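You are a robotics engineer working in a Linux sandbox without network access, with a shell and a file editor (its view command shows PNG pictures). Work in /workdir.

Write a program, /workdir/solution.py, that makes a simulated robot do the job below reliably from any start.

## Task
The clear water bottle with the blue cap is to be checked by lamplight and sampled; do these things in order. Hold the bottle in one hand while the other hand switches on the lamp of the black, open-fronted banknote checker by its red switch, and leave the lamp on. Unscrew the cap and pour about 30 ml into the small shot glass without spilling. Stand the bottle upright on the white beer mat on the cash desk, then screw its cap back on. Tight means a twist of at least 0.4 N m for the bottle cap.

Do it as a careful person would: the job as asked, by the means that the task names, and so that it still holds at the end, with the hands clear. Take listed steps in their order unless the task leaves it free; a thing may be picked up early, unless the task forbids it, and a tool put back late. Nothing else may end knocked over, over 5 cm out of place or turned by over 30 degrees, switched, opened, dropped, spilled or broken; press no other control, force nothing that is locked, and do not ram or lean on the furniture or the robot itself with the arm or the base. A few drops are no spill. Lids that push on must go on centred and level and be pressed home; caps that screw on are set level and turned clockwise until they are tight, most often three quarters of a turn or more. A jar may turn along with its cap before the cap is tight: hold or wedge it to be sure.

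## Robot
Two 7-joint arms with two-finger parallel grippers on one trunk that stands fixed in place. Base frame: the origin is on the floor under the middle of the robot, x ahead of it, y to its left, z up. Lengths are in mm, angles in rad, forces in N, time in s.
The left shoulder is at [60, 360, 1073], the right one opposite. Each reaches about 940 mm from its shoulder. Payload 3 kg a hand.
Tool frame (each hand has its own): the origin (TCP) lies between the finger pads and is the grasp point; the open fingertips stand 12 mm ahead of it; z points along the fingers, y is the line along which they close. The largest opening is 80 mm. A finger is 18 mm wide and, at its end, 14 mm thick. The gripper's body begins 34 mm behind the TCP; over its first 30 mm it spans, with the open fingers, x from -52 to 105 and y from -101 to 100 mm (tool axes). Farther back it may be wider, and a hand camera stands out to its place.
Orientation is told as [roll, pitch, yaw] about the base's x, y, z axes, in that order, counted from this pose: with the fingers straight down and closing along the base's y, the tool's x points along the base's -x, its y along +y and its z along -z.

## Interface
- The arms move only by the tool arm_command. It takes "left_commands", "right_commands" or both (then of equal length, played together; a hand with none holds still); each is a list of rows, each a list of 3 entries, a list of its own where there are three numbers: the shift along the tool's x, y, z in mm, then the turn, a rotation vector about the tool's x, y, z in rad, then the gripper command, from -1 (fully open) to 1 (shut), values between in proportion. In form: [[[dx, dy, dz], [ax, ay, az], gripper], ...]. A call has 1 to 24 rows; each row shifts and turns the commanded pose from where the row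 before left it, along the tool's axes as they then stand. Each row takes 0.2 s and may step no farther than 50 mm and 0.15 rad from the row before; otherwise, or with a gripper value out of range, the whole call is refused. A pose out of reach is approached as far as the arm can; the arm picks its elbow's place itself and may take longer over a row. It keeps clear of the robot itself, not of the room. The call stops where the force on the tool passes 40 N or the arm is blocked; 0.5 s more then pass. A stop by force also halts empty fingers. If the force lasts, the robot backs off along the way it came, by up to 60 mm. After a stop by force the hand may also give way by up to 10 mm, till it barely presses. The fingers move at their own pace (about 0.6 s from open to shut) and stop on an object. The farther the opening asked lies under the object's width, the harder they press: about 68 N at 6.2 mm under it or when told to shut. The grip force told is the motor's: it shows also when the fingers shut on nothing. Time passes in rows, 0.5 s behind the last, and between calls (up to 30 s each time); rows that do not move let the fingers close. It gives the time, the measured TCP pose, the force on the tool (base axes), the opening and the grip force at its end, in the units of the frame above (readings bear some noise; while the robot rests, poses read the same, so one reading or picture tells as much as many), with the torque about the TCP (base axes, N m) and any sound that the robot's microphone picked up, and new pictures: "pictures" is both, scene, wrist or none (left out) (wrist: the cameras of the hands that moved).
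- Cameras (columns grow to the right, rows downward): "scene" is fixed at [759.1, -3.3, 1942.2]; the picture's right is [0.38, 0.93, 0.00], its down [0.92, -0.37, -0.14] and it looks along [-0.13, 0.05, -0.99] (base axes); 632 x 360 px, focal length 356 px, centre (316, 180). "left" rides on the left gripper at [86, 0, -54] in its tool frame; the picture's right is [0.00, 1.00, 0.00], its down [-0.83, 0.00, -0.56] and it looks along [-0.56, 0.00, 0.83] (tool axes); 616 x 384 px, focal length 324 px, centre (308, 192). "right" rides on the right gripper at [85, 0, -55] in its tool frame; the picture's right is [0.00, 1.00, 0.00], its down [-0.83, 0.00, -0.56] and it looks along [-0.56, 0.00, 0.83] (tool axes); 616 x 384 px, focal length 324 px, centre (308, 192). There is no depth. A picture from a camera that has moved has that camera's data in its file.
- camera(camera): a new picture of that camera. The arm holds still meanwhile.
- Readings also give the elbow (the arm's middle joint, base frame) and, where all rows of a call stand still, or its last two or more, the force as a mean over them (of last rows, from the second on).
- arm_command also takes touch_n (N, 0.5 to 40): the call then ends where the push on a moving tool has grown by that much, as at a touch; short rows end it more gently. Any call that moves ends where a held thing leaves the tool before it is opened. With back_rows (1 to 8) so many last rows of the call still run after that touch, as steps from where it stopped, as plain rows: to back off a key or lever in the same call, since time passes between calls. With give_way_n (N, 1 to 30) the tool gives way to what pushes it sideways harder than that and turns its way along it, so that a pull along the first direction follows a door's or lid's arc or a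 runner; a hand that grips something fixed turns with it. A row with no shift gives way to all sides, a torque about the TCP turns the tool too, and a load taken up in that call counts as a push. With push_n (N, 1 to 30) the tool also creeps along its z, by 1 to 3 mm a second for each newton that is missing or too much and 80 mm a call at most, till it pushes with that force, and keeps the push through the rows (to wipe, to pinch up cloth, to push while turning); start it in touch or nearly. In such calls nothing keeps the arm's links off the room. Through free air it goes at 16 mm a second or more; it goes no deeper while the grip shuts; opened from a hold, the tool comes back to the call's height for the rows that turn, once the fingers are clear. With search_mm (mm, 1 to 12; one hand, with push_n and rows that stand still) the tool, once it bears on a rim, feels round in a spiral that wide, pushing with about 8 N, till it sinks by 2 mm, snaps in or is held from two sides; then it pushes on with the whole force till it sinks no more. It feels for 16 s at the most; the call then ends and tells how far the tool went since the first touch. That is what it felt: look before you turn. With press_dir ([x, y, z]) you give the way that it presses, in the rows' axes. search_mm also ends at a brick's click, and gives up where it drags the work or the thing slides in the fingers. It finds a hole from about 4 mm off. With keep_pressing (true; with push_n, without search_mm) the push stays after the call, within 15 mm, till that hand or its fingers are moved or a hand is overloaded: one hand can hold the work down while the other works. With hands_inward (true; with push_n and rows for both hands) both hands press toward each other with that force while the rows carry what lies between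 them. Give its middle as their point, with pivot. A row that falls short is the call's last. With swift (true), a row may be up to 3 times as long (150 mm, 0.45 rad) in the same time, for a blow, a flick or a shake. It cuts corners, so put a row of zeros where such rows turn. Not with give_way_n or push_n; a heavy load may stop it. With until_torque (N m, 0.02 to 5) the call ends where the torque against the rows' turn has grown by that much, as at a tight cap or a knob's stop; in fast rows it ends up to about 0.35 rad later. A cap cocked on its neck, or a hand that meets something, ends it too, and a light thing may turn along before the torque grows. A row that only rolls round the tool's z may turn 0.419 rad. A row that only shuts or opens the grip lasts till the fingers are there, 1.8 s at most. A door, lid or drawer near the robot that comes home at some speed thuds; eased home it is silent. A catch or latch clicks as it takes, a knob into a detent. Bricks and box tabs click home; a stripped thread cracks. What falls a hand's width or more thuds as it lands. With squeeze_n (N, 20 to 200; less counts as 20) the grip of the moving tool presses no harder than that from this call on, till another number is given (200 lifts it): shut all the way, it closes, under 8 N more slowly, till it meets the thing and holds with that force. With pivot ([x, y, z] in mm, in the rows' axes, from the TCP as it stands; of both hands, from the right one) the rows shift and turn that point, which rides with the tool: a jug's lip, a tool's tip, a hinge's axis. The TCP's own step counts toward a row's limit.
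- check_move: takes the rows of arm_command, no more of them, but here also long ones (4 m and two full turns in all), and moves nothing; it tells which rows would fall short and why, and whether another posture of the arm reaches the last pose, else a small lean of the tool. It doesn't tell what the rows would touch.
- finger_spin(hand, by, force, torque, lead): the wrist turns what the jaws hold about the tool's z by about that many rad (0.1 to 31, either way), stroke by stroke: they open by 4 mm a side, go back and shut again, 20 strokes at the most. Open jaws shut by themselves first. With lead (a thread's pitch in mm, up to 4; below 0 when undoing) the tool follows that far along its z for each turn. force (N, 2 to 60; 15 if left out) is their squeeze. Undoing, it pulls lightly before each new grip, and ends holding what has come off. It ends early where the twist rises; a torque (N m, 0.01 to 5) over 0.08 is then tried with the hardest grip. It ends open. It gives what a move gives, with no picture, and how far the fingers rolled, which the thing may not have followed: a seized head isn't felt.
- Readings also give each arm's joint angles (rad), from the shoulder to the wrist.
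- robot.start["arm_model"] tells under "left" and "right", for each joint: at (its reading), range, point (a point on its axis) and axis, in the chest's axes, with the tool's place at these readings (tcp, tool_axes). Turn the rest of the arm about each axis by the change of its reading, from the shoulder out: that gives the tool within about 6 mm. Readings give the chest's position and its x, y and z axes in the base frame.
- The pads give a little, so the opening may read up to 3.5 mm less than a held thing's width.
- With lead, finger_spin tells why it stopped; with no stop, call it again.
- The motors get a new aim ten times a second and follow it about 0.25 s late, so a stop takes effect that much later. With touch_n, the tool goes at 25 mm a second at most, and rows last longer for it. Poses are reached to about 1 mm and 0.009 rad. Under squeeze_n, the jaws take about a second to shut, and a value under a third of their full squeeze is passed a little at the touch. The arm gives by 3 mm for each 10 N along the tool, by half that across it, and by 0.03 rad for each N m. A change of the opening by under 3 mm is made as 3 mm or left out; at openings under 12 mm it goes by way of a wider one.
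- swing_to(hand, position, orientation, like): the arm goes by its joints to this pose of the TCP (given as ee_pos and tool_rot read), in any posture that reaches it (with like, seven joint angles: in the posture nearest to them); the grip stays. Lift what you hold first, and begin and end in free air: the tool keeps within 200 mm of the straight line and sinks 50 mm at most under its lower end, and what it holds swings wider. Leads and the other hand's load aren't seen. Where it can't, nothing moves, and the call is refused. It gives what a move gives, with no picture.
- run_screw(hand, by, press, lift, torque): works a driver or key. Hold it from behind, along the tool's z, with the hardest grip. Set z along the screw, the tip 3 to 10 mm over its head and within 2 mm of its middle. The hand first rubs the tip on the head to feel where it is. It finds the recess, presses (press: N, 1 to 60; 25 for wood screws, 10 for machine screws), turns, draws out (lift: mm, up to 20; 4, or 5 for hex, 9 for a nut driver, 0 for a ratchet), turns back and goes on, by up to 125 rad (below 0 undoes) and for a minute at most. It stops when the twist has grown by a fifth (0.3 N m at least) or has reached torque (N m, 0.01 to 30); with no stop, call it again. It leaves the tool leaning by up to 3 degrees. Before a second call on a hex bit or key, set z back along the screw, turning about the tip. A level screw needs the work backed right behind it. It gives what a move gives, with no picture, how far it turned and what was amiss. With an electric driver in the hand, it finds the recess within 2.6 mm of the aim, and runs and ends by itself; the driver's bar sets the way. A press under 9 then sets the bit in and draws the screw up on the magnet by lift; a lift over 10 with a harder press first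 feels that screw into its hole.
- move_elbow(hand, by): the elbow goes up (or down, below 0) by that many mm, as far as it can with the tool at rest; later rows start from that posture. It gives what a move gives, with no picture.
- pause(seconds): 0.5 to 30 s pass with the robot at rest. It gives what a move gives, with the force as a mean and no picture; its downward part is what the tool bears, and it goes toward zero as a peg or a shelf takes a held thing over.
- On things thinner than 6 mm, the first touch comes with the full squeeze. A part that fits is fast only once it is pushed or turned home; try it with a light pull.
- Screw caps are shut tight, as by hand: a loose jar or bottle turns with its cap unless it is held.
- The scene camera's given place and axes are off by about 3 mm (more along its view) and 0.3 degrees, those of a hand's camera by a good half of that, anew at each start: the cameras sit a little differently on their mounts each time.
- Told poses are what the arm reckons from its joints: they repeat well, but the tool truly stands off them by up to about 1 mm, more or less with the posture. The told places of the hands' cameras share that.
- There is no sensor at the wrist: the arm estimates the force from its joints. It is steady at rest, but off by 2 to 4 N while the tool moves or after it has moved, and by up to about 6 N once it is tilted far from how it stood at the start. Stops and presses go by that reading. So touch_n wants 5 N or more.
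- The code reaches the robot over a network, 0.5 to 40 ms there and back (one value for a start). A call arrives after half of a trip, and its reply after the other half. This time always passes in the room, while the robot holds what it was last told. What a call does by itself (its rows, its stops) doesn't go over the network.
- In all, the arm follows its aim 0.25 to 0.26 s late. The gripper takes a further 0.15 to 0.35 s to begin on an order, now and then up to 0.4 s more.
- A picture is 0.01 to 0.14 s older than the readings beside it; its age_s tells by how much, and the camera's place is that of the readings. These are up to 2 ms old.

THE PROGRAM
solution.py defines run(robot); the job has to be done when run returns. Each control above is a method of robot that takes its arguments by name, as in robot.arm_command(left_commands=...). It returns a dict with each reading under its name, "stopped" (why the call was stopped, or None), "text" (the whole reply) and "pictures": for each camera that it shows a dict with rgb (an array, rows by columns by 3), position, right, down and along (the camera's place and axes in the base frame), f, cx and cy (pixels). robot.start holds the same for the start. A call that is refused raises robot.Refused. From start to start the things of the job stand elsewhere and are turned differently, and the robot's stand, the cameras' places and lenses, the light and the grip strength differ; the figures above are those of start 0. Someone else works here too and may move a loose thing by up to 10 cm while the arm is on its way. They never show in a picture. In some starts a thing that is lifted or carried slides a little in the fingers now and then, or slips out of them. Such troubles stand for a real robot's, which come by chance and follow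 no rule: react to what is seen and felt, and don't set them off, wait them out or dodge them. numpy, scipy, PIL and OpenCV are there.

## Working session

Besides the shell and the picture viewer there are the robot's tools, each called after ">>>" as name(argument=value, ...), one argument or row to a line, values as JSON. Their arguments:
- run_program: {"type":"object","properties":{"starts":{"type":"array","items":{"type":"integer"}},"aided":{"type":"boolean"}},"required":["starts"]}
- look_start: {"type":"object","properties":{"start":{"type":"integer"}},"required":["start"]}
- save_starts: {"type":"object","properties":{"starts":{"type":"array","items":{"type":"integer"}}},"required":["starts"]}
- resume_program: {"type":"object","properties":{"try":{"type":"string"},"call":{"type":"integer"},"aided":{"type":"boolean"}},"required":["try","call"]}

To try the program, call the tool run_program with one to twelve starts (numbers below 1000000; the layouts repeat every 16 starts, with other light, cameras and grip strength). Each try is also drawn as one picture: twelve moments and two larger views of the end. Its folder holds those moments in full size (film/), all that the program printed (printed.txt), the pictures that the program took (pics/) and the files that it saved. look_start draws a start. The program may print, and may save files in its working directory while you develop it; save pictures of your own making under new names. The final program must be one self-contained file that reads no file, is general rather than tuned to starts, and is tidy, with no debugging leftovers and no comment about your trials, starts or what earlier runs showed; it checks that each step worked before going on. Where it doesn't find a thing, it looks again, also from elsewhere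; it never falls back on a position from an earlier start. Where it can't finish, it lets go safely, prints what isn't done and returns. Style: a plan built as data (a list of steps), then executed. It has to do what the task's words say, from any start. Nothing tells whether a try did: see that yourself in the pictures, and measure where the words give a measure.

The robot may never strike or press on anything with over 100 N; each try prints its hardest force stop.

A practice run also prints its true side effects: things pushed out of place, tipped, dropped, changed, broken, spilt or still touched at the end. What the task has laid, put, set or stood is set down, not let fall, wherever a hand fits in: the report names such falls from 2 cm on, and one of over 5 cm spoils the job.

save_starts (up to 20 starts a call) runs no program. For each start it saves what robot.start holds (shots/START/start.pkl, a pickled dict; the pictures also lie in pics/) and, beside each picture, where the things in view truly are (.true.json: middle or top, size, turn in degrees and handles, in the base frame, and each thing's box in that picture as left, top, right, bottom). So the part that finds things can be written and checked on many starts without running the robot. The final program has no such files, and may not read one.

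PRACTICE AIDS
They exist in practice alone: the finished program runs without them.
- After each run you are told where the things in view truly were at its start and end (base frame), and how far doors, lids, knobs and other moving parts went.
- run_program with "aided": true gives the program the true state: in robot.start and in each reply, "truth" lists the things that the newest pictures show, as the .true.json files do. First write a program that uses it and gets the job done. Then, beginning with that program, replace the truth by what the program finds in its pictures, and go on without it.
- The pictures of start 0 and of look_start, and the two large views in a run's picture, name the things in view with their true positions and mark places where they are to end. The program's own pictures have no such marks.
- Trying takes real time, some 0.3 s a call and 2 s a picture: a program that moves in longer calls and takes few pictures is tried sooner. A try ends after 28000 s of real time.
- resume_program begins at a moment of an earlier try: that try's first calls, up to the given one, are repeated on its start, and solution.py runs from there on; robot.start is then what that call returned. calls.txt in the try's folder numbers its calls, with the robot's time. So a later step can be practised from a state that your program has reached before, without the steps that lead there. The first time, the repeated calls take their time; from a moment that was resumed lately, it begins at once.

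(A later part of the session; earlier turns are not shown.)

```bash
cd /workdir && cat dev.py x1.py x2.py dv.py build.sh; ls runs
```

```text
# ======================= DEV ONLY =======================
import pickle, sys, time
np.set_printoptions(precision=1, suppress=True, linewidth=200)
_LOG = open("log.txt", "w"); _T = {}; _N = [0]; _JOB = [None]
def _p(*a): print(*a, file=_LOG, flush=True)
def _who():
    f = sys._getframe(2); names = []
    while f:
        if isinstance(f.f_locals.get("self"), Job) and f.f_code.co_name not in ("fresh_views", "<genexpr>"): names.append(f"{f.f_code.co_name}:{f.f_lineno}")
        f = f.f_back
    return "/".join(names[::-1])
def _truth(r):
    for t in r.get("truth") or []:
        old = _T.get(t["name"]); _T[t["name"]] = t
        if t["name"] in ("shot glass", "beer mat", "note checker power switch") and old and np.abs(np.array(old["centre"]) - t["centre"]).max() > 1.5:
            _p("   !! MOVED", t["name"], old["centre"], "->", t["centre"], t.get("now", ""))
    out = []; j = _JOB[0]; names = [t["name"] for t in r.get("truth") or []]
    for n, arm in (("water bottle", j.left), ("bottle cap", j.right)):
        if n in names:
            p, R = arm.pose(); t = _T[n]; rel = R.T @ (np.array(t["centre"]) - p)
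            out += [n[-6:], np.array(t["centre"], int), "tilt", t["tilt"], "yaw", t["yaw"], ("in hand %s" % rel) if np.linalg.norm(rel) < 40 else ""]
    if out: _p("   true", *out)
_call0 = Link.call
def _call(self, control, **a):
    who = _who(); _N[0] += 1
    try: s = _call0(self, control, **a)
    except Trouble as e: _p(_N[0], who, control, "REFUSED", e); raise
    r = self.readings; h = a.get("hand") or ("left" if "left_commands" in a else "right")
    extra = [l for l in r["text"].split("\n") if not l.startswith(("clock", "left_", "right_", "chest")) and "joints allow" not in l and l.strip()]
    _p(_N[0], "t%.1f" % r["clock"], who, control[:5], h[0], np.array(r[h + "_ee_pos"]), "F", np.array(r[h + "_ft_force"]), "Tz", r[h + "_ft_torque"][2], "w", r["left_width"], r["right_width"],
       "q", np.array(r[h + "_joint angles"]), extra or "")
    if _WATCH: _N[0] += 1; _truth(self.robot.camera(camera="scene"))
    return s
Link.call = _call
def _look(self, camera):
    who = _who(); _N[0] += 1
    r = self.robot.camera(camera=camera); _p(_N[0], who, "look", camera); _truth(r)
    j = _JOB[0]
    pickle.dump(dict(pic=r["pictures"][camera], truth=dict(_T), who=who, readings={k: v for k, v in self.readings.items() if k not in ("pictures", "arm_model")},
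                     state={k: v for k, v in vars(j).items() if isinstance(v, (np.ndarray, float, bool))}), open("%03d_%s.pkl" % (_N[0], camera), "wb"))
    return View(r["pictures"][camera])
Link.look = _look
_NAMES = {id(m): n for n, m in list(globals().items()) if isinstance(m, Mark)}
_find0 = find_mark
def find_mark(view, mark, guess, reach, axis=UP, plane=LEVEL):
    v = _find0(view, mark, guess, reach, axis, plane); n = _NAMES.get(id(mark), "?")
    thing, dz = dict(MAT=("beer mat", 1), RIM=("shot glass", 30), BAND=("water bottle", BAND_H - 119), RING=("water bottle", RING_H - 119)).get(n, ("bottle cap", 0))
    err = v - _T[thing]["centre"] - dz * axis if v is not None and thing in _T else ""
    _p("    find", n, v, "score %.2f" % getattr(view, "score", -1), "err", err); return v
def _spy(name):
    f0 = globals()[name]
    def f(*a, **k):
        v = f0(*a, **k); _p("   ", name, np.round(np.array(v, float), 1) if v is not None else None); return v
    globals()[name] = f
for _n in ("find_lever", "water_in_glass", "lamp_glows", "meeting_point"): _spy(_n)
_WATCH = False
_init0 = Job.__init__
def _init(self, robot):
    _init0(self, robot); _JOB[0] = self; _truth(robot.start)
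Job.__init__ = _init
ATTEMPTS = 1
ATTEMPTS = 2
_WATCH = True
def _dry(job):
    self = job
    self.right.roll_to(10)
    self.right.move(at_height(RIGHT_HOME, self.right.place[2]))
    self.right.swing(RIGHT_HOME, tool_axes(30), DOWNWARD)
    self.right.move(*viewing_pose(self.glass + 40 * UP, 35, 45, 260))
    self.glass = self.seek("shot glass", lambda view: find_glass(view, self.glass))
    self.right.move(*self.watching_pose(135))
    self.carry(self.glass - 110 * heading(POUR_AZIMUTH))
    self.left.move(*self.pouring_pose(0), speed=40)
    self.right.look()
    self.tilt_to(35, 3)
    self.tilt_to(DRY_TILT, 4)
    view = self.right.look()
    ring, axis = self.on_bottle(RING_H)
    find_mark(view, RING, ring, 30, axis, np.array([heading(POUR_AZIMUTH), UP]))
    find_glass(view, self.glass, 20)
    self.right.move(*self.watching_pose(82))
    self.right.look()
    self.tilt_to(0, 4.8)
PLAN[3] = Step("dry", _dry, ())
import pickle,json,time,sys,glob
from vis import load,upright,save
from PIL import Image
exec(open('p0_head.py').read()+open('p1_vision.py').read()+open('p2_arm.py').read())
np.set_printoptions(precision=1,suppress=True,linewidth=180)
def overlay(pic,centre,half,pts=(),mask='blue',size=460):
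    v=View(pic); c=v.project(centre); h=half/v.pixel_size(centre); s=size/(2*h)
    M=np.array([[s,0,-s*(c[0]-h)],[0,s,-s*(c[1]-h)]])
    im=cv2.warpAffine(np.asarray(pic['rgb']),M,(size,size),flags=cv2.INTER_CUBIC)
    if mask:
        m=cv2.warpAffine(getattr(v,mask).astype(np.uint8),M,(size,size),flags=cv2.INTER_NEAREST)
        cs,_=cv2.findContours(m,cv2.RETR_LIST,cv2.CHAIN_APPROX_NONE); cv2.drawContours(im,cs,-1,(0,255,0),1)
    if len(pts):
        for u in v.project(pts): cv2.circle(im,tuple(np.round(M@[u[0],u[1],1]).astype(int).tolist()),1,(255,0,255),-1)
    return im
def grid(ims,cols,f):
    h=max(i.shape[0] for i in ims); w=max(i.shape[1] for i in ims)
    ims=[np.pad(i,((0,h-i.shape[0]),(0,w-i.shape[1]),(0,0))) for i in ims]
    ims+=[ims[0]*0]*(-len(ims)%cols)
    Image.fromarray(np.vstack([np.hstack(ims[i:i+cols]) for i in range(0,len(ims),cols)])).save(f)
def label(im,t):
    im=im.copy(); cv2.putText(im,t,(4,14),0,.45,(0,0,0),3); cv2.putText(im,t,(4,14),0,.45,(255,255,255),1); return im
def K(run,n):
    f=glob.glob(f'runs/{run:03d}_*/{n:03d}_*.pkl')[0]; d=pickle.load(open(f,'rb')); d['T']={k:np.array(v['centre']) for k,v in d['truth'].items()}; return d
def toolR(r,h): return Rotation.from_euler('xyz',r[h+'_tool_rot']).as_matrix()@FINGERS_DOWN
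def ringpts(c,r,n=60):
    a=np.arange(n)[:,None]*2*np.pi/n; return np.asarray(c,float)+r*np.c_[np.cos(a),np.sin(a),0*a]
def zoomglass(pic,gl,levels=(),s=9,gain=1.6,xr=(-27,27),yr=(-8,68)):
    v=View(pic); im=np.clip(upright(pic,gl,xr,yr,s)*gain,0,255).astype(np.uint8)
    d=unit(at_height(gl-v.position,0)); e=np.array([d[1],-d[0],0])
    for h,r,col in levels:
        for p in ringpts(gl+h*UP,r,40):
            t=((gl-v.position)@d)/((p-v.position)@d); q=v.position+t*(p-v.position)-gl
            cv2.circle(im,(int((q@e-xr[0])*s),int((yr[1]-q[2])*s)),1,col,-1)
    return im
#!/bin/bash
# build.sh [extra files]: final = no args
cat p0_head.py p1_vision.py p2_arm.py p3_job.py "$@" > solution.py && python3 -m py_compile solution.py && wc -l solution.py
002_start2
003_start0
004_start0
005_start0
006_start0
007_start0
008_start0
009_start0
010_start0
011_start11
011_start13
011_start2
011_start7
```

```bash
cd /workdir && ls runs/011_start2 | head -80; grep -v "^   true" runs/011_start2/log.txt | cut -c1-260 | tail -120
```

```text
007_left.pkl
010_left.pkl
013_left.pkl
028_right.pkl
041_right.pkl
056_right.pkl
059_right.pkl
076_right.pkl
085_right.pkl
092_right.pkl
097_right.pkl
100_right.pkl
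107_right.pkl
130_right.pkl
133_right.pkl
134_right.pkl
151_right.pkl
154_right.pkl
161_right.pkl
164_right.pkl
171_right.pkl
174_right.pkl
181_right.pkl
184_right.pkl
calls.txt
film
film.png
log.txt
pics
printed.txt
solution.py
16 t13.6 hold_bottle:501 arm_c l [ 782.4  297.3 1018.6] F [-2.7 -3.5  0.3] Tz 0.45 w 69.3 80.1 q [-0.1  0.4  0.   2.   2.3  1.   0.5] 
18 t14.9 hold_bottle:504 arm_c l [ 782.2  296.3 1041.5] F [-1.7 -5.7 -3.9] Tz 0.39 w 69.3 80.1 q [-0.1  0.4  0.   2.   2.3  1.   0.5] 
20 t17.3 light_lamp:532 swing r [ 852.5 -105.3 1134.3] F [1.2 0.8 0.6] Tz -0.02 w 69.3 80.1 q [ 0.8  0.6 -0.6  1.4  0.8  0.4 -0.6] 
22 t20.6 light_lamp:533 arm_c r [ 851.7 -105.5 1134.3] F [-0.1  0.4 -1. ] Tz 0.03 w 69.3 0.3 q [ 0.8  0.6 -0.6  1.4  0.8  0.3 -0.6] 
24 t22.0 light_lamp:534/carry:519 arm_c l [ 698.   296.2 1043. ] F [-0.6 -6.  -4. ] Tz 0.45 w 69.3 0.3 q [-0.1  0.2  0.   2.3  2.3  1.   0.5] 
26 t24.9 light_lamp:534/carry:519 arm_c l [ 754.1   52.1 1040.5] F [-2.5 -4.  -2.5] Tz 0.5 w 69.3 0.3 q [0.1 0.6 0.2 1.7 1.9 1.1 0.7] 
28 light_lamp:536 look right
    lamp_glows 0.0
    find_lever [ 959.6 -101.3 1024.5]
29 t26.6 light_lamp:544 arm_c r [ 897.4 -106.9  997.2] F [ 0.7  0.9 -0.8] Tz -0.05 w 69.3 0.3 q [ 0.6  0.9 -0.4  1.2  0.9  0.2 -0.7] 
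31 t28.4 light_lamp:545 arm_c r [ 940.4 -106.   997.8] F [ 0.8  0.8 -1.4] Tz -0.09 w 69.3 0.3 q [ 0.5  1.1 -0.4  0.9  0.8  0.4 -0.5] 
33 t29.3 light_lamp:546 arm_c r [ 940.4 -107.5 1004.3] F [1.4 1.1 0. ] Tz -0.2 w 69.3 0.3 q [ 0.5  1.1 -0.4  0.9  0.8  0.4 -0.5] 
35 t31.2 light_lamp:547 arm_c r [ 938.3 -105.5 1022.7] F [ 1.1  0.2 -0.7] Tz -0.08 w 69.3 0.3 q [ 0.5  1.1 -0.5  0.9  0.8  0.4 -0.5] ['heard: click']
   !! MOVED note checker power switch [959.0, -100.0, 1021.0] -> [960.0, -100.0, 1033.0] 24.9
37 t32.8 light_lamp:548 arm_c r [ 896.6 -107.5 1018.8] F [ 0.2  1.1 -0.4] Tz -0.15 w 69.3 0.3 q [ 0.6  0.9 -0.4  1.2  0.9  0.3 -0.7] 
39 t34.3 light_lamp:549 arm_c r [ 852.  -105.1 1133.7] F [ 1.1  2.4 -0.8] Tz -0.24 w 69.3 0.3 q [ 0.8  0.6 -0.6  1.4  0.8  0.3 -0.5] 
41 light_lamp:536 look right
    lamp_glows 1.0
42 t37.8 light_lamp:552 arm_c r [ 480.  -200.8 1280.5] F [ 1.1 -1.7 -0.8] Tz 0.0 w 69.3 0.3 q [ 1.3 -0.5 -0.7  1.9 -0.3  1.6  0.3] 
44 t39.9 unscrew:570 swing r [ 480.1 -200.2 1279.6] F [ 0.3 -1.3 -2.1] Tz 0.12 w 69.3 0.3 q [ 0.4 -0.3 -0.1  1.9 -0.   1.6 -0.1] 
46 t41.0 unscrew:571/carry:519 arm_c l [ 699.2   53.3 1042. ] F [-2.9 -5.7 -3. ] Tz 0.57 w 69.3 0.3 q [0.1 0.4 0.2 1.9 2.  1.1 0.7] 
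48 t42.6 unscrew:571/carry:519 arm_c l [ 599.6   41.9 1042.2] F [-1.6 -3.9 -2.1] Tz 0.25 w 69.3 0.3 q [0.  0.3 0.2 2.1 1.8 1.3 0.7] 
50 t43.9 unscrew:572 arm_c r [ 480.6 -200.1 1279.8] F [ 0.4 -1.4 -2.5] Tz 0.1 w 69.3 55.5 q [ 0.4 -0.3 -0.1  1.9 -0.   1.6 -0.1] 
52 t46.4 unscrew:574 arm_c r [ 598.1   39.3 1220.3] F [ 0.8 -1.   1.5] Tz 0.05 w 69.3 55.5 q [ 0.6  0.4  0.1  1.1 -0.   1.6  0.1] 
54 t47.9 unscrew:575/sight_from_above:560 arm_c r [ 598.7   39.  1220.8] F [ 1.8 -1.5 -2. ] Tz -0.01 w 69.3 55.5 q [ 0.4  0.4  0.3  1.1 -0.1  1.6 -1.4] 
56 unscrew:575/sight_from_above:561 look right
    find SHUT_CAP [ 599.2   37.1 1155.8] score 0.84 err [-0.8  0.1 -0.2]
57 t50.7 unscrew:575/sight_from_above:560 arm_c r [ 598.5   39.  1220.7] F [ 1.5 -0.9 -0.4] Tz -0.06 w 69.3 55.5 q [ 0.7  0.4 -0.1  1.1  0.   1.6  1.7] 
59 unscrew:575/sight_from_above:561 look right
    find SHUT_CAP [ 601.8   34.4 1155.8] score 0.96 err [ 1.8 -2.6 -0.2]
    meeting_point [ 600.5   35.8 1158.3]
60 t51.6 unscrew:577 arm_c r [ 600.2   35.3 1188.4] F [ 0.5 -0.9 -0.5] Tz -0.07 w 69.3 55.5 q [ 0.7  0.4 -0.1  1.3  0.   1.5  1.7] 
62 t53.2 unscrew:578 arm_c r [ 600.6   36.  1164.1] F [ 1.  -1.1  0.1] Tz -0.05 w 69.3 55.5 q [ 0.7  0.4 -0.1  1.3  0.   1.4  1.7] 
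64 t54.9 unscrew:579 arm_c r [ 600.9   36.  1164. ] F [ 0.4 -0.7 -0.1] Tz -0.07 w 69.3 31.2 q [ 0.7  0.4 -0.1  1.3  0.   1.4  1.7] 
66 t58.4 unscrew:582 arm_c r [ 600.7   36.5 1165.6] F [ 2.   2.1 -1.7] Tz -0.04 w 69.3 31.2 q [ 0.4  0.4  0.3  1.3 -0.1  1.4 -1.4] 
68 t65.9 unscrew:584 finge r [ 599.5   35.8 1171.3] F [ 1.6 -0.5 -0.7] Tz -0.04 w 69.3 31.5 q [ 0.2  0.4  0.5  1.3 -0.2  1.5 -3.3] ['fingers rolled: -1.92', 'strokes: 2', 'stopped: it has come off its thread and is still held']
70 t67.1 unscrew:587 arm_c r [ 599.6   35.8 1171.2] F [ 1.5 -0.5 -0.6] Tz -0.03 w 69.3 31.5 q [ 0.2  0.4  0.5  1.3 -0.2  1.5 -3.3] 
72 t68.6 unscrew:588 arm_c r [ 600.    36.3 1188.4] F [ 0.5 -0.7 -0.9] Tz 0.02 w 69.3 31.5 q [ 0.3  0.4  0.5  1.2 -0.2  1.5 -3.3] 
74 t69.7 unscrew:591 arm_c r [ 599.7   35.3 1213.2] F [ 1.3 -0.9 -0.5] Tz -0.06 w 69.3 31.5 q [ 0.3  0.4  0.5  1.2 -0.2  1.6 -3.3] 
76 unscrew:592 look right
    find RING [ 599.3   35.7 1147.3] score 1.00 err [-0.7 -1.3  2.3]
77 t72.5 _dry:808 arm_c r [ 600.5   35.8 1212.5] F [ 2.1 -1.2 -0.5] Tz -0.02 w 69.3 31.5 q [ 0.6  0.4  0.1  1.1 -0.   1.6  0.1] 
79 t75.0 _dry:809 arm_c r [ 476.9 -198.9 1213.3] F [ 1.5  0.7 -0.1] Tz -0.03 w 69.3 31.5 q [ 0.4 -0.4 -0.   2.1 -0.   1.4 -0.2] 
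81 t76.2 _dry:810 swing r [ 479.5 -200.3 1280.2] F [-0.2 -0.8  0.2] Tz -0.01 w 69.3 31.5 q [ 0.4 -0.3 -0.   1.9 -0.   1.6 -0.1] 
83 t78.6 _dry:811 arm_c r [ 564.3 -119.9 1086.4] F [1.3 0.4 0. ] Tz -0.03 w 69.3 31.5 q [ 0.4 -0.1 -0.   2.2  0.   0.9 -0.2] 
85 _dry:812/seek:439 look right
    find RIM [639.9 -67.1 960. ] score 0.70 err [3.9 1.9 0. ]
86 t81.6 _dry:813 arm_c r [ 581.2 -102.4 1081.1] F [ 0.2 -1.3 -1.5] Tz 0.19 w 69.3 31.5 q [ 1.6 -0.1 -1.1  2.5  0.3 -0.2 -0.4] 
88 t83.2 _dry:814/carry:519 arm_c l [ 668.5   41.9 1039.1] F [-5.3 -3.7 -2.5] Tz 0.68 w 69.3 31.5 q [0.  0.5 0.2 1.9 1.7 1.3 0.7] 
90 t84.1 _dry:815 arm_c l [ 668.    42.1 1031.4] F [-2.9 -3.4 -2.9] Tz 0.51 w 69.3 31.5 q [0.  0.5 0.2 1.9 1.8 1.3 0.7] 
92 _dry:816 look right
93 t87.6 _dry:817/tilt_to:606 arm_c l [ 670.3   53.  1031.8] F [-4.8 -2.8 -2.9] Tz 0.54 w 69.3 31.5 q [0.2 0.3 0.1 1.9 1.3 0.9 0.9] 
95 t92.1 _dry:818/tilt_to:606 arm_c l [667.7  41.9 996.7] F [-3.2 -2.  -3.6] Tz 0.24 w 69.3 31.5 q [0.4 0.3 0.  1.9 0.7 0.5 1.3] 
97 _dry:819 look right
    find RING [ 644.4  -49.8 1038.5] score 0.99 err [-0.7  1.   3.5]
    find RIM [637.  -69.4 960. ] score 0.74 err [ 1.  -0.4  0. ]
98 t93.3 _dry:823 arm_c r [ 579.9 -101.4 1027.4] F [2.5 1.6 1. ] Tz 0.02 w 69.3 31.5 q [ 2.5 -0.2 -1.9  2.6  0.3 -0.4 -0.4] 
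100 _dry:824 look right
101 t98.7 _dry:825/tilt_to:606 arm_c l [ 667.6   41.8 1031. ] F [-4.4 -3.  -2.3] Tz 0.56 w 69.3 31.5 q [0.  0.5 0.2 1.9 1.8 1.3 0.7] 
103 t101.1 stand_on_mat:651 arm_c r [ 580.4 -103.4 1199.9] F [ 1.5  1.7 -0.8] Tz -0.17 w 69.3 31.5 q [ 0.6 -0.3 -0.2  2.4  0.1  0.1 -0.2] 
105 t103.8 stand_on_mat:652 arm_c r [ 502.3  -24.8 1174.9] F [ 1.8 -1.7 -0.4] Tz 0.0 w 69.3 31.5 q [ 0.6 -0.   0.   1.8  0.   1.3 -0.1] 
107 stand_on_mat:653/seek:439 look right
    find MAT [612.1  66.8 902. ] score 0.87 err [2.1 0.8 0. ]
108 t106.1 stand_on_mat:654 arm_c r [ 480.6 -200.7 1279.6] F [ 0.7  0.  -0.6] Tz 0.03 w 69.3 31.5 q [ 0.5 -0.3 -0.1  1.9 -0.   1.6 -0.1] 
110 t107.0 stand_on_mat:655/carry:519 arm_c l [ 667.8   42.  1039.6] F [-5.1 -3.3 -3.7] Tz 0.69 w 69.3 31.5 q [0.  0.5 0.2 1.9 1.7 1.3 0.7] 
112 t108.5 stand_on_mat:655/carry:519 arm_c l [ 611.7   69.3 1040. ] F [-3.2 -5.  -2.9] Tz 0.59 w 69.3 31.5 q [-0.   0.3  0.2  2.1  1.8  1.4  0.7] 
114 t109.4 stand_on_mat:656 arm_c l [ 612.9   69.9 1038.9] F [-4.6 -3.9 -3.6] Tz 0.74 w 69.3 31.5 q [-0.   0.3  0.2  2.1  1.8  1.4  0.7] 
116 t110.4 stand_on_mat:656 arm_c l [ 611.5   70.2 1039.1] F [-3.  -3.7 -3.4] Tz 0.54 w 69.3 31.5 q [-0.   0.3  0.2  2.1  1.8  1.4  0.7] 
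118 t113.6 stand_on_mat:657 arm_c l [ 611.5   69.7 1020.9] F [-5.  -4.1 -2.1] Tz 0.86 w 69.3 31.5 q [-0.   0.4  0.2  2.1  1.8  1.4  0.6] ["stopped in row 14 (left hand): the force on the tool changed by as much as was asked; the commanded pose now lies on the 
120 t114.8 stand_on_mat:659 arm_c l [ 611.6   69.7 1021.2] F [-2.9 -4.3  2.5] Tz 0.58 w 80.1 31.5 q [-0.   0.4  0.2  2.1  1.8  1.4  0.6] 
122 t115.7 stand_on_mat:661 arm_c l [ 611.9   70.  1019.8] F [-4.1 -5.3  2.2] Tz 0.7 w 80.1 31.5 q [-0.   0.4  0.2  2.1  1.7  1.4  0.6] 
124 t116.8 stand_on_mat:662 arm_c l [ 611.8   69.8 1020. ] F [-4.7 -5.1  2.7] Tz 0.71 w 69.3 31.5 q [-0.   0.4  0.2  2.1  1.7  1.4  0.6] 
126 t119.7 screw_on:668 arm_c r [ 611.8   67.  1176.9] F [ 0.3 -1.3 -1.4] Tz -0.04 w 69.3 31.5 q [ 0.6  0.5  0.   1.1 -0.   1.6  0.1] 
128 t120.7 screw_on:669/sight_from_above:560 arm_c r [ 611.9   66.7 1177.2] F [ 0.3 -1.6  0.5] Tz 0.0 w 69.3 31.5 q [ 0.6  0.5  0.1  1.1 -0.   1.6 -0.2] 
130 screw_on:669/sight_from_above:561 look right
    find RING [ 614.    61.5 1123. ] score 0.99 err [2.  0.5 0. ]
131 t123.5 screw_on:669/sight_from_above:560 arm_c r [ 611.6   67.  1178. ] F [ 0.  -1.2 -0.6] Tz 0.0 w 69.3 31.5 q [ 0.3  0.5  0.5  1.1 -0.3  1.6 -3.2] 
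133 screw_on:669/sight_from_above:561 look right
    find RING [ 612.1   59.3 1123. ] score 1.00 err [ 0.1 -1.7  0. ]
    meeting_point [ 613.1   60.5 1124.8]
134 screw_on:671 look right
    find LOOSE_CAP [ 611.9   66.5 1172. ] score 0.95 err [-0.1 -1.5  2. ]
135 t124.9 screw_on:672 arm_c r [ 613.8   60.4 1159.3] F [ 2.  -1.  -1.3] Tz 0.03 w 69.3 31.5 q [ 0.3  0.5  0.5  1.2 -0.3  1.5 -3.2] 
137 t125.9 screw_on:672 arm_c r [ 612.5   60.3 1158.3] F [ 2.4 -0.4 -1.7] Tz -0.07 w 69.3 31.5 q [ 0.3  0.5  0.5  1.2 -0.3  1.5 -3.2] 
139 t126.8 screw_on:672 arm_c r [ 613.5   61.3 1159.1] F [ 1.4 -0.8 -1.5] Tz -0.13 w 69.3 31.5 q [ 0.3  0.5  0.5  1.2 -0.3  1.5 -3.2] 
141 t132.3 screw_on:673 arm_c r [ 611.2   61.2 1145.5] F [ 1.9 -0.1  0.6] Tz 0.06 w 69.3 31.5 q [ 0.3  0.5  0.5  1.2 -0.3  1.5 -3.2] ['the right tool went since the first touch: [-1.8, -0.1, -11.3]', 'stopped in row 5 (right hand): it sank and bears again, or 
143 t137.8 screw_on:674 arm_c r [ 611.6   61.  1142.6] F [ 2.3 -0.4 -2.5] Tz -0.3 w 69.3 31.5 q [ 0.7  0.5 -0.   1.3  0.   1.4  1.2] ['stopped in row 24 (right hand): the torque grew by the amount asked; the commanded pose is now the measured one']
145 t138.7 screw_on:676 arm_c r [ 611.8   61.1 1142.5] F [ 1.4 -1.7 -1.6] Tz 0.03 w 69.3 44.4 q [ 0.7  0.5 -0.   1.3  0.   1.4  1.1] 
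147 t140.4 screw_on:677 arm_c r [ 611.7   60.9 1142.9] F [ 0.6 -0.9  0.2] Tz -0.03 w 69.3 44.4 q [ 0.5  0.5  0.2  1.2 -0.1  1.4 -0.5] 
149 t142.3 screw_on:678 arm_c r [ 611.6   61.  1142.3] F [-0.6 -0.5 -0.5] Tz 0.02 w 69.3 31.5 q [ 0.5  0.5  0.2  1.2 -0.1  1.4 -0.5] 
151 screw_on:679 look right
152 t143.6 screw_on:680 arm_c r [ 610.9   60.7 1142.4] F [ 1.  -0.5 -0.1] Tz -0.18 w 69.3 31.5 q [ 0.5  0.5  0.2  1.3 -0.1  1.4 -0.3] ['stopped in row 3 (right hand): the torque grew by the amount asked; the commanded pose is now the measured one']
154 screw_on:681 look right
155 t144.6 screw_on:676 arm_c r [ 611.1   60.6 1142.4] F [ 0.4 -1.   0.1] Tz 0.02 w 69.3 44.4 q [ 0.5  0.5  0.2  1.3 -0.1  1.4 -0.3] 
157 t145.3 screw_on:677 arm_c r [ 610.9   60.8 1142.6] F [ 1.   0.3 -1.6] Tz 0.09 w 69.3 44.4 q [ 0.5  0.5  0.2  1.3 -0.1  1.4 -0.5] 
159 t146.9 screw_on:678 arm_c r [ 611.1   60.6 1142.6] F [ 1.3  0.3 -1.3] Tz 0.06 w 69.3 31.5 q [ 0.5  0.5  0.2  1.3 -0.1  1.4 -0.5] 
161 screw_on:679 look right
162 t148.6 screw_on:680 arm_c r [ 610.8   60.7 1142.6] F [ 1.8  0.6 -0.6] Tz 0.07 w 69.3 31.2 q [ 0.5  0.5  0.2  1.3 -0.1  1.4 -0.3] ['stopped in row 4 (right hand): the torque grew by the amount asked; the commanded pose is now the measured one']
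164 screw_on:681 look right
165 t149.7 screw_on:676 arm_c r [ 611.    60.7 1142.5] F [ 1.1  0.2 -0.6] Tz 0.05 w 69.3 44.4 q [ 0.5  0.5  0.2  1.3 -0.1  1.4 -0.3] 
167 t150.4 screw_on:677 arm_c r [ 610.8   61.  1142.6] F [ 2.3 -1.  -0.7] Tz 0.06 w 69.3 44.4 q [ 0.5  0.5  0.2  1.3 -0.1  1.4 -0.5] 
169 t152.1 screw_on:678 arm_c r [ 611.    60.8 1142.6] F [ 2.  -1.  -0.6] Tz 0.07 w 69.3 31.5 q [ 0.5  0.5  0.2  1.3 -0.1  1.4 -0.5] 
171 screw_on:679 look right
172 t153.1 screw_on:680 arm_c r [ 610.5   61.1 1142.5] F [ 2.4 -1.7  0. ] Tz -0.44 w 69.3 31.5 q [ 0.5  0.5  0.2  1.3 -0.1  1.4 -0.5] ['stopped in row 3 (right hand): the torque grew by the amount asked; the commanded pose is now the measured one']
174 screw_on:681 look right
175 t154.2 screw_on:682 arm_c r [ 610.6   60.9 1142.5] F [ 1.1 -2.3 -0.6] Tz 0.04 w 69.3 56.4 q [ 0.5  0.5  0.2  1.3 -0.1  1.4 -0.5] 
177 t155.5 screw_on:683 arm_c r [ 613.2   60.6 1179.4] F [ 1.1 -1.  -0.6] Tz -0.1 w 69.3 56.4 q [ 0.5  0.5  0.2  1.1 -0.1  1.5 -0.5] 
179 t156.7 screw_on:685/sight_from_above:560 arm_c r [ 613.2   60.5 1179. ] F [-0.1 -0.9 -0.1] Tz 0.06 w 69.3 56.4 q [ 0.4  0.5  0.3  1.1 -0.2  1.5 -1.4] 
181 screw_on:685/sight_from_above:561 look right
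    find SHUT_CAP [ 608.3   65.  1134. ] score 0.80 err [-1.7  4.   0. ]
182 t159.2 screw_on:685/sight_from_above:560 arm_c r [ 612.9   60.8 1179.5] F [ 1.6 -0.1 -0.8] Tz 0.01 w 69.3 56.4 q [ 0.7  0.5 -0.1  1.1  0.   1.5  1.7] 
184 screw_on:685/sight_from_above:561 look right
    find SHUT_CAP [ 612.2   57.4 1134. ] score 0.93 err [ 2.2 -3.6  0. ]
    meeting_point [ 610.3   61.2 1138.8]
185 t162.2 clear_hands:688 arm_c r [ 480.9 -201.  1280. ] F [ 1.3 -1.2  0.3] Tz 0.03 w 69.3 56.4 q [ 0.6 -0.3 -0.2  1.9 -0.1  1.6  1.4] 
187 t163.1 clear_hands:689 arm_c l [ 610.2   69.1 1020. ] F [-4.4 -5.3  2.5] Tz 0.57 w 80.1 56.4 q [-0.   0.4  0.2  2.1  1.7  1.4  0.7] 
189 t164.0 clear_hands:688 arm_c r [ 480.  -200.2 1279.8] F [ 1.9 -1.6  0.3] Tz 0.11 w 80.1 56.4 q [ 0.6 -0.3 -0.2  1.9 -0.1  1.6  1.4] 
191 t164.8 clear_hands:689 arm_c l [ 610.2   69.  1020. ] F [-4.3 -5.4  2.5] Tz 0.56 w 80.1 56.4 q [-0.   0.4  0.2  2.1  1.7  1.4  0.7] 
193 t166.7 clear_hands:690 arm_c l [ 609.8  178.6 1018.7] F [-4.1 -4.7  1.7] Tz 0.56 w 80.1 56.4 q [-0.2  0.4  0.1  2.1  1.5  1.6  0.7] 
195 t168.8 clear_hands:691 arm_c l [ 609.1  179.8 1230.2] F [-5.3 -4.4  2.4] Tz 0.62 w 80.1 56.4 q [-0.2  0.   0.1  2.   1.5  1.6  1.1] 
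```

```bash
cd /workdir && for s in 2 7 11 13; do echo == $s; grep -n "MOVED\|find \|meeting" runs/011_start$s/log.txt | cut -c1-170; done
```

```text
== 2
2:    find SHUT_CAP None score 0.39 err 
3:    find SHUT_CAP None score 0.54 err 
4:    find SHUT_CAP [ 788.7  294.9 1132. ] score 1.00 err [ 1.7 -0.1  0. ]
5:    find RIM [637.5 -69.2 960. ] score 0.87 err [ 1.5 -0.2  0. ]
6:    find MAT [611.6  66.5 902. ] score 0.97 err [1.6 0.5 0. ]
16:    find SHUT_CAP [ 787.  293. 1132.] score 0.99 err [-0. -2.  0.]
21:    find BAND [ 784.7  295.  1013. ] score 0.83 err [-2.3  0.   0. ]
26:    find BAND [ 785.2  294.8 1013. ] score 0.56 err [-1.8 -0.2  0. ]
52:   !! MOVED note checker power switch [959.0, -100.0, 1021.0] -> [960.0, -100.0, 1033.0] 24.9
77:    find SHUT_CAP [ 599.2   37.1 1155.8] score 0.84 err [-0.8  0.1 -0.2]
82:    find SHUT_CAP [ 601.8   34.4 1155.8] score 0.96 err [ 1.8 -2.6 -0.2]
83:    meeting_point [ 600.5   35.8 1158.3]
102:    find RING [ 599.3   35.7 1147.3] score 1.00 err [-0.7 -1.3  2.3]
113:    find RIM [639.9 -67.1 960. ] score 0.70 err [3.9 1.9 0. ]
128:    find RING [ 644.4  -49.8 1038.5] score 0.99 err [-0.7  1.   3.5]
129:    find RIM [637.  -69.4 960. ] score 0.74 err [ 1.  -0.4  0. ]
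142:    find MAT [612.1  66.8 902. ] score 0.87 err [2.1 0.8 0. ]
167:    find RING [ 614.    61.5 1123. ] score 0.99 err [2.  0.5 0. ]
172:    find RING [ 612.1   59.3 1123. ] score 1.00 err [ 0.1 -1.7  0. ]
173:    meeting_point [ 613.1   60.5 1124.8]
176:    find LOOSE_CAP [ 611.9   66.5 1172. ] score 0.95 err [-0.1 -1.5  2. ]
231:    find SHUT_CAP [ 608.3   65.  1134. ] score 0.80 err [-1.7  4.   0. ]
236:    find SHUT_CAP [ 612.2   57.4 1134. ] score 0.93 err [ 2.2 -3.6  0. ]
237:    meeting_point [ 610.3   61.2 1138.8]
== 7
2:    find SHUT_CAP None score 0.43 err 
3:    find SHUT_CAP [ 793.2  170.2 1132. ] score 0.95 err [ 0.2 -1.8  0. ]
4:    find RIM [ 693.9 -234.9  960. ] score 0.95 err [0.9 1.1 0. ]
5:    find MAT [606.6 -74.9 902. ] score 0.98 err [1.6 1.1 0. ]
15:    find SHUT_CAP [ 795.   170.9 1132. ] score 0.99 err [ 2.  -1.1  0. ]
20:    find BAND [ 791.9  173.4 1013. ] score 0.88 err [-1.1  1.4  0. ]
25:    find BAND [ 791.5  173.6 1013. ] score 0.77 err [-1.5  1.6  0. ]
51:   !! MOVED note checker power switch [959.0, -200.0, 1021.0] -> [959.0, -200.0, 1033.0] 24.9
76:    find SHUT_CAP [ 597.1   -3.7 1156.6] score 0.86 err [-2.9 -1.7  0.6]
81:    find SHUT_CAP [ 601.6   -3.8 1156.6] score 1.00 err [ 1.6 -1.8  0.6]
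82:    meeting_point [ 599.3   -3.7 1158. ]
101:    find RING [ 601.1   -5.1 1146.9] score 0.99 err [ 1.1 -4.1  1.9]
112:    find RIM [ 692.8 -235.   960. ] score 0.73 err [-0.2  1.   0. ]
127:    find RING [ 699.2 -216.4 1039.5] score 0.99 err [-0.   2.6  3.4]
128:    find RIM [ 694.7 -234.5  960. ] score 0.77 err [1.7 1.5 0. ]
141:    find MAT [604.6 -74.8 902. ] score 0.97 err [-0.4  1.2  0. ]
166:    find RING [ 604.6  -78.6 1123. ] score 0.99 err [-0.4  0.4  0. ]
171:    find RING [ 604.7  -83.2 1123. ] score 0.99 err [-0.3 -4.2  0. ]
172:    meeting_point [ 604.7  -80.8 1124.9]
175:    find LOOSE_CAP [ 610.6  -73.5 1171.6] score 0.74 err [5.6 0.5 6.6]
== 11
2:    find SHUT_CAP None score 0.40 err 
3:    find SHUT_CAP [ 807.9  271.7 1132. ] score 0.92 err [ 3.9 -2.3  0. ]
4:    find RIM [621.9 -57.8 960. ] score 0.97 err [-0.1 -1.8  0. ]
5:    find MAT [569.3 158.9 902. ] score 0.93 err [ 0.3 -3.1  0. ]
15:    find SHUT_CAP [ 807.4  270.9 1132. ] score 0.97 err [ 3.4 -3.1  0. ]
20:    find BAND [ 804.6  273.6 1013. ] score 0.89 err [ 0.6 -0.4  0. ]
25:    find BAND [ 803.6  273.8 1013. ] score 0.61 err [-0.4 -0.2  0. ]
51:   !! MOVED note checker power switch [959.0, -100.0, 1021.0] -> [960.0, -100.0, 1033.0] 24.9
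76:    find SHUT_CAP [ 599.7   56.6 1156.5] score 0.79 err [-0.3 -2.4 -0.5]
81:    find SHUT_CAP [ 599.    58.2 1156.5] score 1.00 err [ 0.  -0.8 -0.5]
82:    meeting_point [ 599.3   57.4 1155.3]
103:    find RING [ 599.6   57.2 1144.3] score 0.99 err [ 0.6 -2.8 -0.7]
114:    find RIM [620.5 -58.2 960. ] score 1.00 err [-1.5 -2.2  0. ]
129:    find RING [ 624.7  -45.1 1038.7] score 0.98 err [ 0.1 -0.3  1. ]
130:    find RIM [622.5 -57.4 960. ] score 0.93 err [ 0.5 -1.4  0. ]
143:    find MAT [568.2 160.6 902. ] score 0.72 err [-0.8 -1.4  0. ]
168:    find RING [ 568.1  156.5 1123. ] score 0.97 err [ 0.1 -2.5  0. ]
173:    find RING [ 568.7  156.9 1123. ] score 0.98 err [ 0.7 -2.1  0. ]
174:    meeting_point [ 568.4  156.7 1122.6]
177:    find LOOSE_CAP [ 569.2  161.2 1171.2] score 0.96 err [ 1.2 -0.8  0.2]
228:    find SHUT_CAP [ 565.7  156.4 1134. ] score 0.90 err [ 0.7 -2.6  0. ]
233:    find SHUT_CAP [ 564.6  158.  1134. ] score 1.00 err [-0.4 -1.   0. ]
234:    meeting_point [ 565.2  157.2 1132.9]
== 13
2:    find SHUT_CAP None score 0.42 err 
3:    find SHUT_CAP [ 730.9  201.5 1132. ] score 0.93 err [ 0.9 -1.5  0. ]
4:    find RIM [ 564.3 -213.7  960. ] score 0.91 err [0.3 2.3 0. ]
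5:    find MAT [ 670.4 -201.4  902. ] score 0.98 err [0.4 2.6 0. ]
15:    find SHUT_CAP [ 731.5  202.4 1132. ] score 0.99 err [ 1.5 -0.6  0. ]
20:    find BAND [ 729.   204.8 1013. ] score 0.85 err [-1.   1.8  0. ]
25:    find BAND [ 729.1  204.6 1013. ] score 0.78 err [-0.9  1.6  0. ]
51:   !! MOVED note checker power switch [959.0, -200.0, 1021.0] -> [959.0, -200.0, 1033.0] 24.9
76:    find SHUT_CAP [ 599.3   -2.3 1156.2] score 0.91 err [-1.7 -1.3  0.2]
81:    find SHUT_CAP [ 603.5   -0.7 1156.2] score 1.00 err [2.5 0.3 0.2]
82:    meeting_point [ 601.4   -1.5 1156.5]
101:    find RING [ 603.8   -2.  1145.2] score 0.91 err [ 3.8 -1.   5.2]
112:    find RIM [ 563.1 -213.7  960. ] score 0.64 err [-0.9  2.3  0. ]
127:    find RING [ 569.5 -188.4 1033.8] score 0.97 err [0.5 5.7 1.8]
128:    find RIM [ 562.8 -214.2  960. ] score 0.82 err [-1.2  1.8  0. ]
141:    find MAT [ 668.8 -201.9  902. ] score 0.96 err [-1.2  2.1  0. ]
164:    find RING [ 669.6 -202.1 1123. ] score 0.98 err [0.6 2.9 0. ]
169:    find RING [ 669.7 -207.2 1123. ] score 0.99 err [ 0.7 -2.2  0. ]
170:    meeting_point [ 669.7 -204.6 1124.3]
173:    find LOOSE_CAP [ 668.7 -204.1 1171.7] score 0.80 err [-0.3 -2.1 -0.3]
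224:    find SHUT_CAP [ 666.2 -204.9 1134. ] score 0.98 err [-1.8  0.1  0. ]
229:    find SHUT_CAP [ 671.2 -206.5 1134. ] score 0.95 err [ 3.2 -1.5  0. ]
230:    meeting_point [ 668.7 -205.8 1135.2]
```

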